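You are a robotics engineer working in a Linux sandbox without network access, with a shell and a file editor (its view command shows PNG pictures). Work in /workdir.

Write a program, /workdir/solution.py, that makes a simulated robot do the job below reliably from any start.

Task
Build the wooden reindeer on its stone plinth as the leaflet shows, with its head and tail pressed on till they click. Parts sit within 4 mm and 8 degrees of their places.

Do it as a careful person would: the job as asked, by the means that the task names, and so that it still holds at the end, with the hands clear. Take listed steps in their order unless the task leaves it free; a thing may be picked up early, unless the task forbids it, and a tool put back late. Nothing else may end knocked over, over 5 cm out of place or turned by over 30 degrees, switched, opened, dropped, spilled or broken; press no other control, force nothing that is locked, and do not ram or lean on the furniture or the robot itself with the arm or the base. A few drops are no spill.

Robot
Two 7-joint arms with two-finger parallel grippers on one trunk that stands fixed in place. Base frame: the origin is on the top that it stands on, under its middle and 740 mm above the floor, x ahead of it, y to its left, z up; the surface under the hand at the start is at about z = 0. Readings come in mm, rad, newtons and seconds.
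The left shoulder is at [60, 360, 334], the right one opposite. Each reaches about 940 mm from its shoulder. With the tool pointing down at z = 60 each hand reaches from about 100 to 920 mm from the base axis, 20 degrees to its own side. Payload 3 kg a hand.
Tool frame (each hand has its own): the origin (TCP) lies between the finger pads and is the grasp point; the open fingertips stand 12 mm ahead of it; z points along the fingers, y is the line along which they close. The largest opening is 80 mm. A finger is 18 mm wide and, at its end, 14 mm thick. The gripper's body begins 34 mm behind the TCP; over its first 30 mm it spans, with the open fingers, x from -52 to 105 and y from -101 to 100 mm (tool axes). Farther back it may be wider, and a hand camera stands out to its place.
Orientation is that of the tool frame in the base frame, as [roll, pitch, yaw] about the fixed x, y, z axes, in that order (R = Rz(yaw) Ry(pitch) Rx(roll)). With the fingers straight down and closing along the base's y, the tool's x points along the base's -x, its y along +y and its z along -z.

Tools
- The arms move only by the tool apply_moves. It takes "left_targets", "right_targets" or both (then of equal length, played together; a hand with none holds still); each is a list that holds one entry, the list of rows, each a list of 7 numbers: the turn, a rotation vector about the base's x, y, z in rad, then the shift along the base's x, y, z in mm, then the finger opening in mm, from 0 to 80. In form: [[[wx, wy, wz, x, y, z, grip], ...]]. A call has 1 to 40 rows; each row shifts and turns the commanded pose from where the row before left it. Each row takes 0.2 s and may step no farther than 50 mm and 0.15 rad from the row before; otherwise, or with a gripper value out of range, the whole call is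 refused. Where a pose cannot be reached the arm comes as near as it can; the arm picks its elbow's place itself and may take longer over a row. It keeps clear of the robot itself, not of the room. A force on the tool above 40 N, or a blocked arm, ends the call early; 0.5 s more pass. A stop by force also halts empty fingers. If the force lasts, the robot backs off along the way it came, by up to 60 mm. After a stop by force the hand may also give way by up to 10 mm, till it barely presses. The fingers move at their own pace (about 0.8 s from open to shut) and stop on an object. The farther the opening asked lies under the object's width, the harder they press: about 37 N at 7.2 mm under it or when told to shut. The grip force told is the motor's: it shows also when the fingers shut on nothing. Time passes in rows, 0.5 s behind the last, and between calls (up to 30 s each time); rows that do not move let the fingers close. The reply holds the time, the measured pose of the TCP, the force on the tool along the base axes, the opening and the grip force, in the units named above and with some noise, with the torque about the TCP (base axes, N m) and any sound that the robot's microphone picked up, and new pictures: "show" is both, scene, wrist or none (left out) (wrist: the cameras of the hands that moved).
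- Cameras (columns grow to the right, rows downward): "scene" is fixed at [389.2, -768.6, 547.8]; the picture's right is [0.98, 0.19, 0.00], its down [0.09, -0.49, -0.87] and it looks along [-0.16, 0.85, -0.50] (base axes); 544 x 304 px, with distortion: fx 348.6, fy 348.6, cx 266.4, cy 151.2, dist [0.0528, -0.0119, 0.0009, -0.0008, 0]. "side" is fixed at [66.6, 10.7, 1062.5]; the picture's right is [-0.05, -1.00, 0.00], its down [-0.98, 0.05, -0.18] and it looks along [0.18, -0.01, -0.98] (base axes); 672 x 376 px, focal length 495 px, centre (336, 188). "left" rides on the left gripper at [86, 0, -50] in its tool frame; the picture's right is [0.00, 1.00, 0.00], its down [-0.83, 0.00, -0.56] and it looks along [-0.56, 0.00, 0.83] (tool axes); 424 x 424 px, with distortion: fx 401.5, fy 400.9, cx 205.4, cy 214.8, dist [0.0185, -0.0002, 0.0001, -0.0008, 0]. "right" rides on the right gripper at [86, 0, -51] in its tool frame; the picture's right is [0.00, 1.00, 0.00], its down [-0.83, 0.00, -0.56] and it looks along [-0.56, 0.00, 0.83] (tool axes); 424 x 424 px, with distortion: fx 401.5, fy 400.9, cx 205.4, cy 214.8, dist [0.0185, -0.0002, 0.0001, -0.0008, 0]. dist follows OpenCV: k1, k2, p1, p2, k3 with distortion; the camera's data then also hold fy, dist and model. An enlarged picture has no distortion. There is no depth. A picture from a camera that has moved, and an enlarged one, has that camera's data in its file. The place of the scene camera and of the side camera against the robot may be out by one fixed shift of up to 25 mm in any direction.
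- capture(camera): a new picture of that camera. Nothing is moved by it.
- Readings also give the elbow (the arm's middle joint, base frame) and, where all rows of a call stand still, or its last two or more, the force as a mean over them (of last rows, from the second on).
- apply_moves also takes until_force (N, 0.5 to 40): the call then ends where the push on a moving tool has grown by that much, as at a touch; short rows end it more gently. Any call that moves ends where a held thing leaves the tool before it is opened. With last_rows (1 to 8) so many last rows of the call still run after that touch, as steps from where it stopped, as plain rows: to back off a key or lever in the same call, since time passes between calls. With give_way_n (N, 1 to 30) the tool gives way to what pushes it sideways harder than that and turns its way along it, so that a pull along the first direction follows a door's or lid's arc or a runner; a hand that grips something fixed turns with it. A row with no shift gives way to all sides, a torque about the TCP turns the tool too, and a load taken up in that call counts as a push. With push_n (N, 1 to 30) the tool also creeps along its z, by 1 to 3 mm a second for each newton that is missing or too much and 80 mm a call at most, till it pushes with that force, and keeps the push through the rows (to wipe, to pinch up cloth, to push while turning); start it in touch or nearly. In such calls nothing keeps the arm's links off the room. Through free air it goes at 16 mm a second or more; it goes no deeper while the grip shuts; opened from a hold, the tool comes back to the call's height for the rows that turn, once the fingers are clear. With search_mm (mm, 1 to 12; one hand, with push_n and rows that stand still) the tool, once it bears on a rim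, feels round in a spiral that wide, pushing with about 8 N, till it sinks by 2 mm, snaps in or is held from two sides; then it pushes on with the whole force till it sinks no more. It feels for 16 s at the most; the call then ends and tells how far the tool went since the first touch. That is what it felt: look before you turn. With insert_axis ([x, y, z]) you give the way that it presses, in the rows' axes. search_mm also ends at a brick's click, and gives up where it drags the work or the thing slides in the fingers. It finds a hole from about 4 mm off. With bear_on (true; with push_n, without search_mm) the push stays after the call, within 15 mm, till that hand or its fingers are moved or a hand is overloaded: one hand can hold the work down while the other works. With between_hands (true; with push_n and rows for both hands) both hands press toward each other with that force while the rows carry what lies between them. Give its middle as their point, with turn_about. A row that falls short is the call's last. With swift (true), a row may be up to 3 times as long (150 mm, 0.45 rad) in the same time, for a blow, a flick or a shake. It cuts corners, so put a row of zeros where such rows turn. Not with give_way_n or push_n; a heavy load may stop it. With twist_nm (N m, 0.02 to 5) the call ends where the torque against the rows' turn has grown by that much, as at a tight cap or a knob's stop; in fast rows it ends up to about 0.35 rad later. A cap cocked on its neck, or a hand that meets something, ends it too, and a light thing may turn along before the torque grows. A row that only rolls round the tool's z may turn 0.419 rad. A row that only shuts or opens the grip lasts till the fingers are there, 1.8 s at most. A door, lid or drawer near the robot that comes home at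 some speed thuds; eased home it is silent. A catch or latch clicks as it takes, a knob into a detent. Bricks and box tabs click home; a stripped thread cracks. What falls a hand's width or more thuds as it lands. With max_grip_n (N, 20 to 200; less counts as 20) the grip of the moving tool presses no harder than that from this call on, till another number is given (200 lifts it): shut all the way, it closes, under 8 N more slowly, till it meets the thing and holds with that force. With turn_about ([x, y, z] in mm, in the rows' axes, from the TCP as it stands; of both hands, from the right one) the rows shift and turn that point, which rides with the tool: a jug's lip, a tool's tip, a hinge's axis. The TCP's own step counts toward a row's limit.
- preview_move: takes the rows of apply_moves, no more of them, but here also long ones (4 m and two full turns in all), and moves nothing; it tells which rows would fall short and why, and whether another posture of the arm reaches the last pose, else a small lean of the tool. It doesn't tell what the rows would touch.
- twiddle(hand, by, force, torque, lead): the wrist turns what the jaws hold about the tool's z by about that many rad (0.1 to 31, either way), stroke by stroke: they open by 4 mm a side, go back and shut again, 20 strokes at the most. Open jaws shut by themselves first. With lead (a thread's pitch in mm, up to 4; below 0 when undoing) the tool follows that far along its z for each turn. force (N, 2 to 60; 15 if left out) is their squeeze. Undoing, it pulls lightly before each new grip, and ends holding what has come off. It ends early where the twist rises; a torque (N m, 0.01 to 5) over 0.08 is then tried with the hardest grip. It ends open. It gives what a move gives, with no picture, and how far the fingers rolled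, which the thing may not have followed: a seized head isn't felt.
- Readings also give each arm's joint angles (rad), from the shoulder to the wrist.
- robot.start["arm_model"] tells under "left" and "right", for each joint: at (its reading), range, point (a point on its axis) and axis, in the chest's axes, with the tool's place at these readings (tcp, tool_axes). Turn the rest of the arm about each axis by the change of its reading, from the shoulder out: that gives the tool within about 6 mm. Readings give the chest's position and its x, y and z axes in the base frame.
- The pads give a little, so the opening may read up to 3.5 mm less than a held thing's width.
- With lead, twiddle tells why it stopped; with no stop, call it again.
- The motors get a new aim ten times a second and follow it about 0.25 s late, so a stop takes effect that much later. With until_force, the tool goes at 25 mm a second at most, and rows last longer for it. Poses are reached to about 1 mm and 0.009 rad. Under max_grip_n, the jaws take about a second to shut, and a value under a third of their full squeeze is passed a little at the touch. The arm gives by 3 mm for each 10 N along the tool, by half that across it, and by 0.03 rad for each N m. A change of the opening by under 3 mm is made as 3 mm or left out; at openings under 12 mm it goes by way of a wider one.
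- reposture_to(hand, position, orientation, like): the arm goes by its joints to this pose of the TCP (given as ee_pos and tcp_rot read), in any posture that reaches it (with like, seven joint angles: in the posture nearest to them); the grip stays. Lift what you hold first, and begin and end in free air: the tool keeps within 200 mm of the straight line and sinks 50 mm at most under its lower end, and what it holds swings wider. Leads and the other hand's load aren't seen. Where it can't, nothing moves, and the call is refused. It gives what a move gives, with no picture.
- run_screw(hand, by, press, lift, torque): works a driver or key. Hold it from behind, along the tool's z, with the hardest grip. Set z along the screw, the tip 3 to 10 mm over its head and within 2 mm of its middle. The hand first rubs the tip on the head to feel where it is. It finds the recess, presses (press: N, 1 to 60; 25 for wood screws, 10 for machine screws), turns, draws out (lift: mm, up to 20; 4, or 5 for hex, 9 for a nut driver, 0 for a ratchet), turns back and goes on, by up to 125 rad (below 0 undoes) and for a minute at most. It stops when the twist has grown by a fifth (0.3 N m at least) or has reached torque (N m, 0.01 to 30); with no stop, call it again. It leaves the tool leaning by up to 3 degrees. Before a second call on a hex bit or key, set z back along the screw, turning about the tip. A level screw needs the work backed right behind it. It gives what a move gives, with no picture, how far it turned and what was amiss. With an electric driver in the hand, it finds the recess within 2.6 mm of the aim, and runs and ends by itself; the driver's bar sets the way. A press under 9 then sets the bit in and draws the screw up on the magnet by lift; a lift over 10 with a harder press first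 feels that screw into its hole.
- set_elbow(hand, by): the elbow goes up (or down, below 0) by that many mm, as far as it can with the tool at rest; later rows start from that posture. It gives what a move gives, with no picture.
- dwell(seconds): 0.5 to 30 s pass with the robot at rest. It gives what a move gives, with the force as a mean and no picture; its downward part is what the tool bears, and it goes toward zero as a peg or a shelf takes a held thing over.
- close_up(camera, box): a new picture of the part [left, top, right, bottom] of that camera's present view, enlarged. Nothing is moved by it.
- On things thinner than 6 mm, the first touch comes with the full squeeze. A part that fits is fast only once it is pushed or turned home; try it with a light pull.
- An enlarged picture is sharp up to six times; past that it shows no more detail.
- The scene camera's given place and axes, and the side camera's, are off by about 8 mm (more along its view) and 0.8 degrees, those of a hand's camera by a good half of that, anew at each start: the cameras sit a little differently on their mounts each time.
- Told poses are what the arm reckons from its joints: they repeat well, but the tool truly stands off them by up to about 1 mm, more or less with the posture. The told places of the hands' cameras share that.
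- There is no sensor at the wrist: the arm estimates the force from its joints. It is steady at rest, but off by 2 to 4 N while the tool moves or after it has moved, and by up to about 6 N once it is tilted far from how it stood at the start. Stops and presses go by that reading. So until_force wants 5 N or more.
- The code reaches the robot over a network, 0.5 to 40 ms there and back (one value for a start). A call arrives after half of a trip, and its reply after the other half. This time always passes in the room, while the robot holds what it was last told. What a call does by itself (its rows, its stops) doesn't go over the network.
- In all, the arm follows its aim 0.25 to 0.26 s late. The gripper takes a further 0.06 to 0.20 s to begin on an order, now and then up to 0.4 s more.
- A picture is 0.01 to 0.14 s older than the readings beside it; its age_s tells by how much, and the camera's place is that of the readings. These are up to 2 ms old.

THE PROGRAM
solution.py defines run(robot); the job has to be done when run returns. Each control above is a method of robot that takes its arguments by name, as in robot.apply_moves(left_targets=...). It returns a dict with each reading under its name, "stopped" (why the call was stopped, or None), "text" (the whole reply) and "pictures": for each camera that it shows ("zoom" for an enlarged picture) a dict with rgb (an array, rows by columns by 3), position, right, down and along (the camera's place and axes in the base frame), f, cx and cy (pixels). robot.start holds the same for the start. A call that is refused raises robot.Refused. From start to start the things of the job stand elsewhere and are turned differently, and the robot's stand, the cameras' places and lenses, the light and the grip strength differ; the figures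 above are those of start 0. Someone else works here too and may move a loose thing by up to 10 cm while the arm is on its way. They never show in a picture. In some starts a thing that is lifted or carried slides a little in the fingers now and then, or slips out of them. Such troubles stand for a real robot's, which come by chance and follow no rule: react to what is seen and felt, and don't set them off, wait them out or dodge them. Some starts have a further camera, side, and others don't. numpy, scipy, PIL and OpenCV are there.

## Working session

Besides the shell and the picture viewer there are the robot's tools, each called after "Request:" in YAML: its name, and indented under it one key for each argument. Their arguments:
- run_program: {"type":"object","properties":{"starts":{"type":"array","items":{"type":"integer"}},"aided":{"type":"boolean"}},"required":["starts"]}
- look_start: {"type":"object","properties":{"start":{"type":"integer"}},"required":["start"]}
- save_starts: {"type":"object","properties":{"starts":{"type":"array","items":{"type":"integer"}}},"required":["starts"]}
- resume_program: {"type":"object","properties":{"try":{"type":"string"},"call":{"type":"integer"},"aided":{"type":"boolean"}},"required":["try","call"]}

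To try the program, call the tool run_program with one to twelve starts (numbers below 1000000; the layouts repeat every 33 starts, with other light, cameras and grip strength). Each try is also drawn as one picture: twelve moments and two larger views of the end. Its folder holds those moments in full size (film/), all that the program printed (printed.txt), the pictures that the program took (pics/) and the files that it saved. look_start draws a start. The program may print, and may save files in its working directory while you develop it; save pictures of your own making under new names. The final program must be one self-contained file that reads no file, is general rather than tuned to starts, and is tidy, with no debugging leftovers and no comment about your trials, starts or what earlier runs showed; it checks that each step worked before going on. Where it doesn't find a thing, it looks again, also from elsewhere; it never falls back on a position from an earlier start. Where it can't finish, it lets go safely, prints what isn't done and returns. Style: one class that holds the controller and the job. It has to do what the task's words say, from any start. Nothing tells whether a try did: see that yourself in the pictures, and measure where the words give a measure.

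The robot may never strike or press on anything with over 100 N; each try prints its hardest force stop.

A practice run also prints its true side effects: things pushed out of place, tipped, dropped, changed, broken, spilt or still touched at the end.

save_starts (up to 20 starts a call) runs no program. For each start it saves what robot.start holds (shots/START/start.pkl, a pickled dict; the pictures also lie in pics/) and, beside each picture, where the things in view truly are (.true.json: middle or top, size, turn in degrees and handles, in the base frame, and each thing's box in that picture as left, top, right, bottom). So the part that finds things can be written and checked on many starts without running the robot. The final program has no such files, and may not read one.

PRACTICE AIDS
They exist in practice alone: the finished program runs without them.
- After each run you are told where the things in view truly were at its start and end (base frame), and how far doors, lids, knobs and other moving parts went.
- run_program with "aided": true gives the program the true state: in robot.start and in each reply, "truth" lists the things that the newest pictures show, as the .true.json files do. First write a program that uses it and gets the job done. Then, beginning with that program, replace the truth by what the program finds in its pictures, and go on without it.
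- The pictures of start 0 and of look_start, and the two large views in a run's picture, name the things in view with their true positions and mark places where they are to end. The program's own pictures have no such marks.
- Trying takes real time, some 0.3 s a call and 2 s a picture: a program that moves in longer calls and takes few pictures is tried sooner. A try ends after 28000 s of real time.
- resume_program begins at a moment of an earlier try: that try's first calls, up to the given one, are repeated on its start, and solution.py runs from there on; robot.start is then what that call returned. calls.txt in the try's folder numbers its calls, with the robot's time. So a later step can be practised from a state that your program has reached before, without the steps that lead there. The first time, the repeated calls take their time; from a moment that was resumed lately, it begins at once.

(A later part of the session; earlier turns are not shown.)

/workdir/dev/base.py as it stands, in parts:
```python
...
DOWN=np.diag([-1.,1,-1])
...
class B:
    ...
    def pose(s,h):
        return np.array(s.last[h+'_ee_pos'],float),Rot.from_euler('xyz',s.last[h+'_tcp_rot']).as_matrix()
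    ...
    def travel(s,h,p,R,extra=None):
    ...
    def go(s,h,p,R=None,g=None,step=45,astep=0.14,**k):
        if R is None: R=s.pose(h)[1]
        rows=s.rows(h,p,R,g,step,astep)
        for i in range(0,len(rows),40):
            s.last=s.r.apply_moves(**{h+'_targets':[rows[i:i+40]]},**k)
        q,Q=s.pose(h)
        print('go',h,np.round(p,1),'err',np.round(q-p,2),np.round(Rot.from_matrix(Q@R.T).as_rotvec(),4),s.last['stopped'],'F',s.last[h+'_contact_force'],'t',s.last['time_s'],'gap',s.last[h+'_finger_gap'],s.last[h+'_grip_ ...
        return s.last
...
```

View /tmp/m.png

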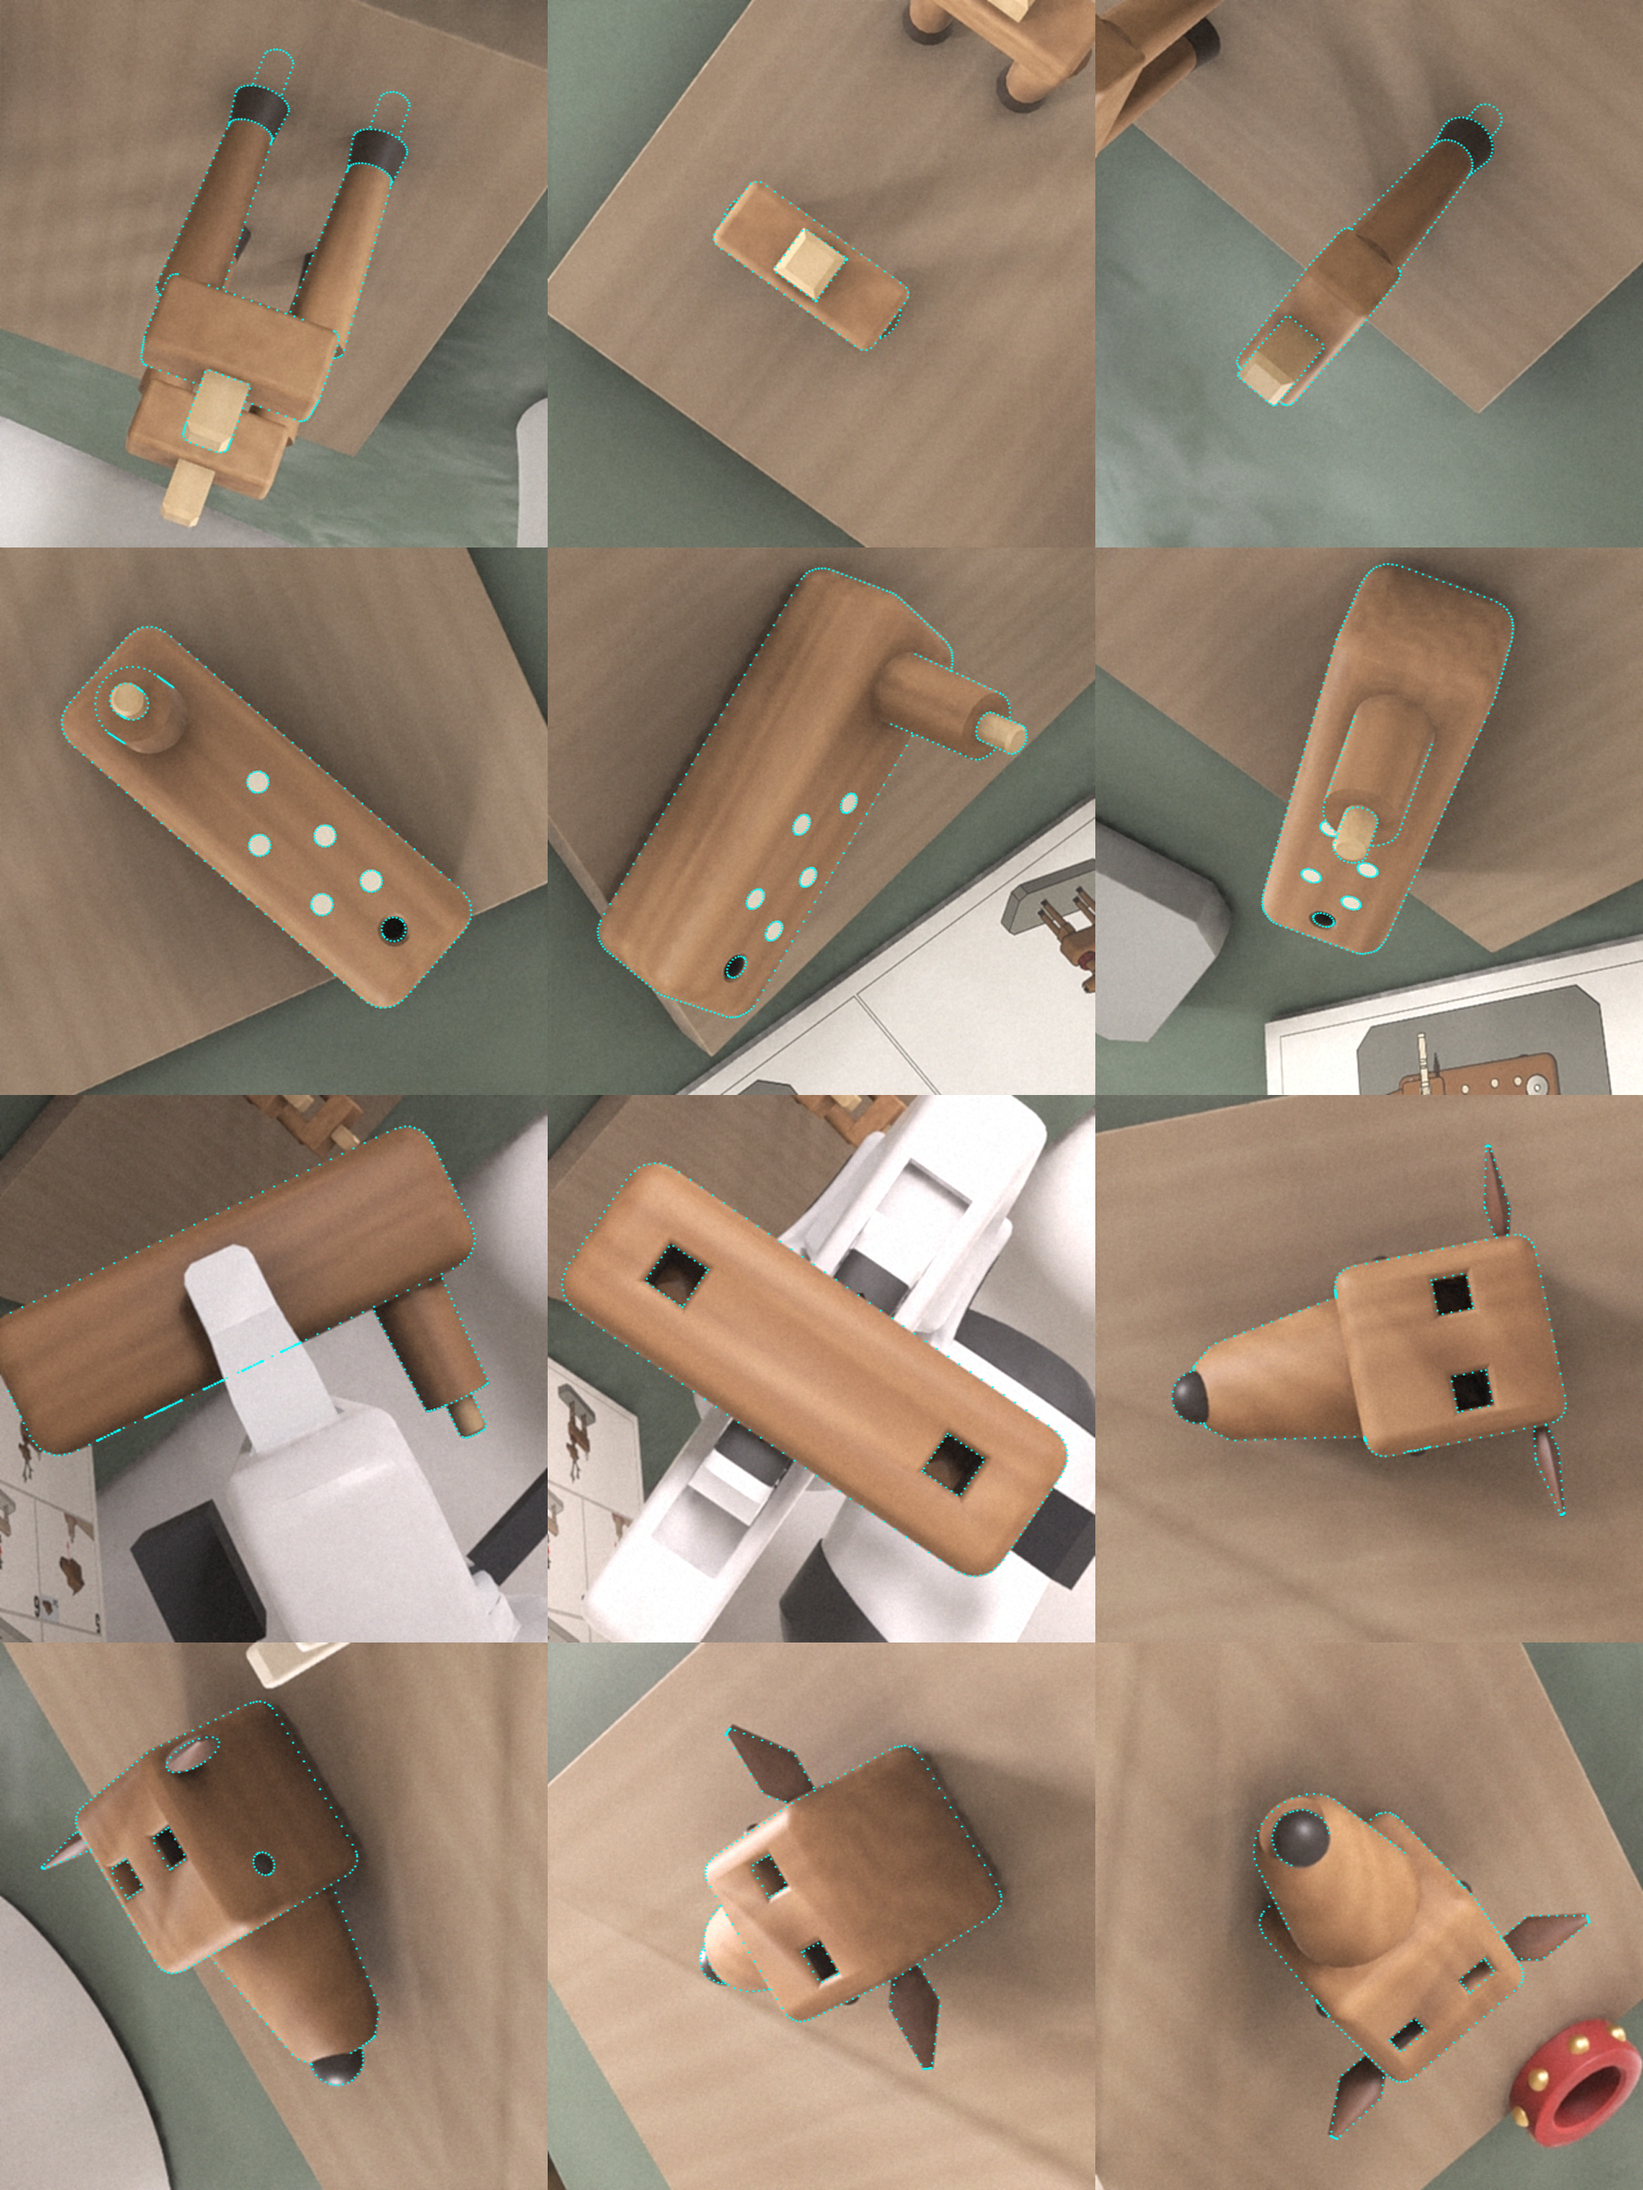

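```bash
cd /workdir; cat dev/base.py > solution.py; cat >> solution.py <<'E'
def run(robot):
    b=B(robot); b.floor=60
    b.go('left',[480,400,380],DOWN)
    h='right'
    b.travel(h,[387,30,90],DOWN)
    p0=b.pose(h)[0]
    def step(rows,g=80,**k):
        b.last=robot.apply_moves(**{h+'_targets':[[[*r,g] for r in rows]]},**k); p,R=b.pose(h)
        print(np.round(np.sum(rows,0),3),'->',(p-p0).round(1),Rot.from_matrix(R@DOWN.T).as_rotvec(),b.last[h+'_contact_force'],b.last['stopped'],b.last['time_s'])
    Z6=[0]*6
    for i in range(3): step([Z6])
    for i in range(6): step([[0,0,0,.3,0,0]])
    for i in range(6): step([[0,0,0,-.3,0,0]])
    for i in range(4): step([[0,0,0,0,.3,0]])
    for i in range(4): step([[0,0,0,0,-.3,0]])
    for i in range(4): step([[0,0,.003,0,0,0]])
    for i in range(4): step([[0,0,-.003,0,0,0]])
    for i in range(4): step([[0,0,0,0,0,-2]]*3)
    for i in range(2): step([Z6]*3)
    step([Z6],g=0)
    step([[0,0,0,0,0,-2]]*25,g=0,until_force=6); print(b.last['text']); print(b.last.keys())
    for i in range(2): step([Z6]*3,g=0)
    for i in range(4): step([[0,0,0,0,0,-1]]+[Z6]*3,g=0)
    step([[0,0,0,0,0,1]]*2+[Z6]*3,g=0)
    step([[0,0,0,0,0,5]]*2+[Z6]*3,g=0)
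    step([[0,0,0,0,0,-1]]*20,g=0,until_force=25); print(b.last['text'])
    step([Z6]*3,g=0)
    step([[0,0,0,0,0,20]]*2+[Z6]*3,g=0)
    r=robot.preview_move(right_targets=[[[0,0,0,-20,-30,0,0]]*14]); print(r)
    r=robot.preview_move(right_targets=[[[0,0,0,0,0,30,0]]*2]); print(r)
    r=robot.close_up(camera='right',box=[0,0,424,424]); print(r['text'],{a:(v if a!='rgb' else v.shape) for a,v in r['pictures']['zoom'].items()})
    r=robot.close_up(camera='right',box=[100,200,400,400]); print(r['text'],{a:(v if a!='rgb' else v.shape) for a,v in r['pictures']['zoom'].items()})
    r=robot.close_up(camera='side',box=[100,100,300,300]); print(r['text'],{a:(v if a!='rgb' else v.shape) for a,v in r['pictures']['zoom'].items()})
E
```

```text
(no output)
```

Request:
run_program:
  starts: [0]

```text
start 0: the program ran to its end; ended at 55 s after 57 calls; force stops 0; side effects: none; picture: runs/007_start0/film.png
truly, at the start (base frame, mm): stone plinth middle [387.0, 67.0, 11.0], turned -155.0 degrees; leg pair middle [265.0, 250.0, 53.0], turned -76.0 degrees; leg pair middle [248.0, 318.0, 53.0], turned -76.0 degrees; reindeer body middle [392.0, 287.0, 60.0], turned 129.0 degrees; red collar middle [217.0, -187.0, 24.0], turned 169.0 degrees; antler middle [338.0, -213.0, 44.0], turned -79.0 degrees; antler middle [349.0, -272.0, 44.0], turned -79.0 degrees; reindeer head middle [257.0, -317.0, 34.0], turned -79.0 degrees; white tail middle [281.0, -92.0, 8.0], turned -172.0 degrees; reindeer leaflet middle [615.0, 325.0, 133.0], turned -90.0 degrees; second reindeer parts board middle [340.0, -300.0, 13.0], turned -79.0 degrees; first reindeer parts board middle [326.0, 353.0, 9.0], turned -76.0 degrees
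truly, at the end (base frame, mm): stone plinth middle [387.0, 67.0, 11.0], turned -155.0 degrees; leg pair middle [265.0, 250.0, 53.0], turned -76.0 degrees; leg pair middle [248.0, 318.0, 53.0], turned -76.0 degrees; reindeer body middle [392.0, 287.0, 60.0], turned 129.0 degrees; red collar middle [217.0, -187.0, 24.0], turned 169.0 degrees; antler middle [338.0, -213.0, 44.0], turned -79.0 degrees; antler middle [349.0, -272.0, 44.0], turned -79.0 degrees; reindeer head middle [257.0, -317.0, 34.0], turned -79.0 degrees; white tail middle [281.0, -92.0, 8.0], turned -172.0 degrees; reindeer leaflet middle [615.0, 325.0, 133.0], turned -90.0 degrees; first reindeer parts board middle [326.0, 353.0, 9.0], turned -76.0 degrees; second reindeer parts board middle [340.0, -300.0, 13.0], turned -79.0 degrees
5
time_s: 52.5
left_ee_pos: [481.0, 399.3, 380.5]
left_tcp_rot: [3.142, 0.0, -3.14]
left_contact_force: [1.1, 0.1, 0.6]
left_wrist_torque: [0.01, 0.06, -0.08]
left_finger_gap: 80.0
left_grip_force: 0.0
left_joint angles: [-0.01, -0.415, -0.073, 2.374, -0.031, 1.183, -0.065]
left_elbow: [8.0, 365.9, 656.0]
right_ee_pos: [387.2, 30.1, 34.9]
right_tcp_rot: [3.14, 0.002, 3.14]
right_contact_force: [0.4, -0.1, 1.7]
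right_wrist_torque: [-0.09, 0.13, 0.09]
right_finger_gap: 0.0
right_grip_force: 28.9
right_joint angles: [0.562, 0.496, 0.262, 2.323, -0.36, 0.356, 1.133]
right_elbow: [235.1, -225.0, 573.9]
right joints allow a turn about the tool's z of: [1.92, -5.236]
chest position: [0.1, 0.2, 334.0]
chest axes: [[1.0, 0.0, 0.0], [0.0, 1.0, 0.0], [0.0, 0.0, 1.0]]
stopped in row 18 (right hand): the force on the tool changed by as much as was asked; the commanded pose now lies on the row's line, as far along as the tool got
[0 0 0 0 0 0] -> [  0.8  -0.3 -55. ] [ 0.002 -0.002 -0.002] [0.8, -0.4, 0.5] None 53.6
[ 0  0  0  0  0 40] -> [  0.2   0.  -15.1] [ 0.004 -0.002 -0.002] [0.1, 0.6, -0.1] None 55.1
{'stopped': None, 'text': 'right hand would fall short: row 8, 9, 10, 11, 12, 13, 14 (row 8: joint 4 at its end (1 is at the shoulder); short by 23.0 mm and 0.0 rad; no clear posture reaches the last pose from here)', 'right hand would fall short': 'row 8, 9, 10, 11, 12, 13, 14 (row 8: joint 4 at its end (1 is at the shoulder); short by 23.0 mm and 0.0 rad; no clear posture reaches the last pose from here)', 'pictures': {}}
{'stopped': None, 'text': 'every row is in reach', 'every row is in reach': '', 'pictures': {}}
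1.00 times; it has an f, cx and cy of its own {'position': array([298.8,  30.5, 125.5]), 'right': array([0.002, 1.   , 0.003]), 'down': array([ 0.826, -0.003,  0.564]), 'along': array([ 0.564,  0.001, -0.826]), 'f': 403.0, 'cx': 205.2, 'cy': 214.7, 'age_s': 0.029, 'rgb': (424, 424, 3)}
1.42 times; it has an f, cx and cy of its own {'position': array([298.8,  30.5, 125.5]), 'right': array([0.002, 1.   , 0.003]), 'down': array([ 0.826, -0.003,  0.564]), 'along': array([ 0.564,  0.001, -0.826]), 'f': 569.0, 'cx': 148.9, 'cy': 113.9, 'age_s': 0.039, 'rgb': (424, 424, 3)}
1.88 times; it has an f, cx and cy of its own {'position': array([  66.6,   10.7, 1062.5]), 'right': array([-0.054, -0.999,  0.   ]), 'down': array([-0.983,  0.053, -0.175]), 'along': array([ 0.175, -0.009, -0.985]), 'f': 930.9, 'cx': 591.7, 'cy': 165.4, 'age_s': 0.03, 'rgb': (376, 672, 3)}
```

```bash
cd /workdir; cat runs/007_start0/printed.txt | cut -c1-600 | grep -v "^left_\|^chest"
```

```text
go left [480 400 380] err [ 1.1 -0.7  0.4] [-0.     0.001  0.002] None F [0.6, 0.1, 0.6] t 2.3 gap 80.0 0.0 J [-0.01, -0.415, -0.073, 2.374, -0.031, 1.183, -0.065]
rep right [387.  30.  90.] err [-0.5  0.2 -0.1] [-0.004 -0.005 -0.002] dq [ 0.05 -0.01 -0.04  0.    0.02 -0.   -0.01] q [ 0.48  0.35  0.36  2.36 -0.28  0.47  1.07] dt 2.0 None [0.6, 1.6, 0.2]
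[0 0 0 0 0 0] -> [ 0.1 -0.2  0.1] [-0.004 -0.005 -0.002] [0.4, 1.7, 0.2] None 5.0
[0 0 0 0 0 0] -> [ 0.1 -0.2  0.1] [-0.004 -0.005 -0.002] [0.5, 1.7, 0.2] None 5.7
[0 0 0 0 0 0] -> [ 0.1 -0.2  0.1] [-0.004 -0.005 -0.002] [0.5, 1.7, 0.2] None 6.4
[0.  0.  0.  0.3 0.  0. ] -> [ 1.  -0.1 -0.1] [-0.004 -0.004 -0.002] [0.8, 0.4, -0.2] None 7.1
[0.  0.  0.  0.3 0.  0. ] -> [ 1.  -0.1 -0.1] [-0.004 -0.005 -0.002] [0.8, 0.2, -0.2] None 7.8
[0.  0.  0.  0.3 0.  0. ] -> [ 1.   0.  -0.1] [-0.004 -0.005 -0.002] [0.8, 0.4, -0.2] None 8.5
[0.  0.  0.  0.3 0.  0. ] -> [ 1.   0.  -0.1] [-0.004 -0.005 -0.002] [0.8, 0.3, -0.2] None 9.2
[0.  0.  0.  0.3 0.  0. ] -> [ 2.2 -0.1 -0.2] [-0.004 -0.004 -0.002] [0.6, 0.5, 0.3] None 9.9
[0.  0.  0.  0.3 0.  0. ] -> [ 2.2  0.  -0.1] [-0.004 -0.005 -0.002] [0.6, 0.5, 0.3] None 10.6
[ 0.   0.   0.  -0.3  0.   0. ] -> [ 2.2 -0.1 -0.1] [-0.004 -0.005 -0.002] [0.6, 0.3, 0.3] None 11.3
[ 0.   0.   0.  -0.3  0.   0. ] -> [ 2.2 -0.1 -0.1] [-0.004 -0.005 -0.002] [0.6, 0.4, 0.3] None 12.0
[ 0.   0.   0.  -0.3  0.   0. ] -> [ 1.  -0.1 -0.2] [-0.004 -0.005 -0.002] [1.3, 0.2, 0.3] None 12.7
[ 0.   0.   0.  -0.3  0.   0. ] -> [ 1.1 -0.1 -0.2] [-0.004 -0.005 -0.002] [1.2, 0.3, 0.3] None 13.4
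[ 0.   0.   0.  -0.3  0.   0. ] -> [ 1.1 -0.1 -0.2] [-0.004 -0.005 -0.002] [1.3, 0.2, 0.2] None 14.1
[ 0.   0.   0.  -0.3  0.   0. ] -> [ 0.1 -0.3  0. ] [-0.004 -0.005 -0.002] [-0.5, 0.5, 1.0] None 14.8
[0.  0.  0.  0.  0.3 0. ] -> [ 0.2 -0.3  0. ] [-0.004 -0.005 -0.002] [-0.5, 0.4, 1.1] None 15.5
[0.  0.  0.  0.  0.3 0. ] -> [-0.1  0.6 -0.3] [-0.004 -0.005 -0.002] [-0.4, -0.3, -0.8] None 16.2
[0.  0.  0.  0.  0.3 0. ] -> [ 0.   0.5 -0.3] [-0.004 -0.005 -0.002] [-0.3, -0.3, -0.8] None 16.9
[0.  0.  0.  0.  0.3 0. ] -> [ 0.   0.6 -0.3] [-0.004 -0.005 -0.002] [-0.4, -0.3, -0.8] None 17.6
[ 0.   0.   0.   0.  -0.3  0. ] -> [ 0.   0.6 -0.3] [-0.004 -0.005 -0.002] [-0.3, -0.4, -0.9] None 18.4
[ 0.   0.   0.   0.  -0.3  0. ] -> [ 0.   0.6 -0.3] [-0.004 -0.005 -0.002] [-0.3, -0.3, -0.7] None 19.1
[ 0.   0.   0.   0.  -0.3  0. ] -> [ 0.   0.6 -0.3] [-0.004 -0.005 -0.002] [-0.4, -0.3, -0.8] None 19.8
[ 0.   0.   0.   0.  -0.3  0. ] -> [ 0.1 -0.4 -0.1] [-0.004 -0.005 -0.002] [-0.7, -0.6, -0.9] None 20.4
[0.    0.    0.003 0.    0.    0.   ] -> [ 0.1 -0.3  0. ] [-0.004 -0.005 -0.002] [-0.7, -0.6, -0.8] None 21.1
[0.    0.    0.003 0.    0.    0.   ] -> [-0.1 -0.4 -0.1] [ 0.006 -0.003  0.007] [0.8, -0.1, -0.2] None 21.9
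[0.    0.    0.003 0.    0.    0.   ] -> [ 0.2 -0.4  0. ] [ 0.006 -0.003  0.007] [0.9, -0.1, -0.1] None 22.6
[0.    0.    0.003 0.    0.    0.   ] -> [ 0.1 -0.4 -0.1] [ 0.006 -0.003  0.007] [1.0, -0.1, -0.2] None 23.3
[ 0.     0.    -0.003  0.     0.     0.   ] -> [ 0.1 -0.4 -0.1] [ 0.006 -0.003  0.007] [0.8, -0.1, -0.3] None 24.0
[ 0.     0.    -0.003  0.     0.     0.   ] -> [ 0.1 -0.4 -0.1] [ 0.006 -0.003  0.007] [0.9, -0.2, -0.2] None 24.7
[ 0.     0.    -0.003  0.     0.     0.   ] -> [ 0.1 -0.4 -0.1] [ 0.006 -0.003  0.007] [1.0, -0.1, -0.2] None 25.4
[ 0.     0.    -0.003  0.     0.     0.   ] -> [ 0.2 -0.5 -0.1] [ 0.006 -0.004 -0.002] [0.6, 0.0, 0.6] None 26.1
[ 0  0  0  0  0 -6] -> [ 0.8 -0.2 -6.1] [ 0.006 -0.004 -0.002] [-0.1, 0.0, 0.1] None 27.2
[ 0  0  0  0  0 -6] -> [  0.   -0.1 -12. ] [ 0.006 -0.004 -0.002] [0.1, -0.8, 0.0] None 28.3
[ 0  0  0  0  0 -6] -> [  0.3  -0.2 -17.7] [ 0.006 -0.004 -0.002] [0.2, 0.2, -0.4] None 29.4
[ 0  0  0  0  0 -6] -> [  0.3  -0.4 -23.7] [ 0.006 -0.004 -0.002] [-0.9, 0.6, -0.5] None 30.5
[0 0 0 0 0 0] -> [  0.3  -0.5 -23.8] [ 0.006 -0.004 -0.002] [-0.7, 0.7, -0.6] None 31.6
[0 0 0 0 0 0] -> [  0.3  -0.5 -23.8] [ 0.006 -0.004 -0.002] [-0.8, 0.7, -0.6] None 32.7
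[0 0 0 0 0 0] -> [  0.3  -0.5 -23.9] [ 0.006 -0.004 -0.002] [-0.8, 0.6, -0.6] None 34.0
[  0   0   0   0   0 -50] -> [  0.5  -0.5 -54.9] [ 0.004 -0.002 -0.002] [0.2, 0.4, 0.6] stopped in row 18 (right hand): the force on the tool changed by as much as was asked; the commanded pose now lies on the row's line, as far along as the tool got 38.0
time_s: 38.0
right_ee_pos: [387.0, 29.7, 35.0]
right_tcp_rot: [3.138, 0.002, 3.14]
right_contact_force: [0.2, 0.4, 0.6]
right_wrist_torque: [-0.27, 0.22, 0.15]
right_finger_gap: 0.0
right_grip_force: 28.9
right_joint angles: [0.559, 0.494, 0.264, 2.327, -0.363, 0.353, 1.134]
right_elbow: [234.8, -225.0, 573.9]
right joints allow a turn about the tool's z of: [1.92, -5.236]
stopped in row 18 (right hand): the force on the tool changed by as much as was asked; the commanded pose now lies on the row's line, as far along as the tool got
dict_keys(['stopped', 'text', 'time_s', 'left_ee_pos', 'left_tcp_rot', 'left_contact_force', 'left_wrist_torque', 'left_finger_gap', 'left_grip_force', 'left_joint angles', 'left_elbow', 'right_ee_pos', 'right_tcp_rot', 'right_contact_force', 'right_wrist_torque', 'right_finger_gap', 'right_grip_force', 'right_joint angles', 'right_elbow', "right joints allow a turn about the tool's z of", 'chest position', 'chest axes', 'stopped in row 18 (right hand)', 'pictures'])
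[0 0 0 0 0 0] -> [  0.6  -0.5 -54.9] [ 0.006 -0.004 -0.002] [0.3, 0.5, -0.1] None 39.1
[0 0 0 0 0 0] -> [  0.6  -0.5 -54.9] [ 0.006 -0.004 -0.002] [0.2, 0.5, 0.2] None 40.2
[ 0  0  0  0  0 -1] -> [  0.6  -0.4 -54.9] [ 0.004 -0.002 -0.002] [-0.4, 0.0, 2.8] None 41.5
[ 0  0  0  0  0 -1] -> [  0.6  -0.4 -54.9] [ 0.004 -0.002 -0.002] [-0.7, -0.2, 4.4] None 42.8
[ 0  0  0  0  0 -1] -> [  0.6  -0.3 -55. ] [-0.    -0.002 -0.002] [-1.2, -1.1, 7.8] None 44.1
[ 0  0  0  0  0 -1] -> [  0.6  -0.2 -55. ] [-0.    -0.002 -0.002] [-2.4, -2.8, 10.7] None 45.4
[0 0 0 0 0 2] -> [  0.6  -0.1 -55. ] [-0.    -0.002 -0.002] [-0.7, -0.7, 5.3] None 46.9
[ 0  0  0  0  0 10] -> [  0.5   0.  -46.8] [ 0.004 -0.002 -0.002] [1.0, -0.6, -0.8] None 48.4
[  0   0   0   0   0 -20] -> [  0.7  -0.1 -55. ] [ 0.002 -0.002 -0.002] [0.4, -0.1, 1.7] stopped in row 18 (right hand): the force on the tool changed by as much as was asked; the commanded pose now lies on the row's line, as far along as the tool got 52.5
time_s: 52.5
right_ee_pos: [387.2, 30.1, 34.9]
right_tcp_rot: [3.14, 0.002, 3.14]
right_contact_force: [0.4, -0.1, 1.7]
right_wrist_torque: [-0.09, 0.13, 0.09]
right_finger_gap: 0.0
right_grip_force: 28.9
right_joint angles: [0.562, 0.496, 0.262, 2.323, -0.36, 0.356, 1.133]
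right_elbow: [235.1, -225.0, 573.9]
right joints allow a turn about the tool's z of: [1.92, -5.236]
stopped in row 18 (right hand): the force on the tool changed by as much as was asked; the commanded pose now lies on the row's line, as far along as the tool got
[0 0 0 0 0 0] -> [  0.8  -0.3 -55. ] [ 0.002 -0.002 -0.002] [0.8, -0.4, 0.5] None 53.6
[ 0  0  0  0  0 40] -> [  0.2   0.  -15.1] [ 0.004 -0.002 -0.002] [0.1, 0.6, -0.1] None 55.1
{'stopped': None, 'text': 'right hand would fall short: row 8, 9, 10, 11, 12, 13, 14 (row 8: joint 4 at its end (1 is at the shoulder); short by 23.0 mm and 0.0 rad; no clear posture reaches the last pose from here)', 'right hand would fall short': 'row 8, 9, 10, 11, 12, 13, 14 (row 8: joint 4 at its end (1 is at the shoulder); short by 23.0 mm and 0.0 rad; no clear posture reaches the last pose from here)', 'pictures': {}}
{'stopped': None, 'text': 'every row is in reach', 'every row is in reach': '', 'pictures': {}}
1.00 times; it has an f, cx and cy of its own {'position': array([298.8,  30.5, 125.5]), 'right': array([0.002, 1.   , 0.003]), 'down': array([ 0.826, -0.003,  0.564]), 'along': array([ 0.564,  0.001, -0.826]), 'f': 403.0, 'cx': 205.2, 'cy': 214.7, 'age_s': 0.029, 'rgb': (424, 424, 3)}
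1.42 times; it has an f, cx and cy of its own {'position': array([298.8,  30.5, 125.5]), 'right': array([0.002, 1.   , 0.003]), 'down': array([ 0.826, -0.003,  0.564]), 'along': array([ 0.564,  0.001, -0.826]), 'f': 569.0, 'cx': 148.9, 'cy': 113.9, 'age_s': 0.039, 'rgb': (424, 424, 3)}
1.88 times; it has an f, cx and cy of its own {'position': array([  66.6,   10.7, 1062.5]), 'right': array([-0.054, -0.999,  0.   ]), 'down': array([-0.983,  0.053, -0.175]), 'along': array([ 0.175, -0.009, -0.985]), 'f': 930.9, 'cx': 591.7, 'cy': 165.4, 'age_s': 0.03, 'rgb': (376, 672, 3)}
```

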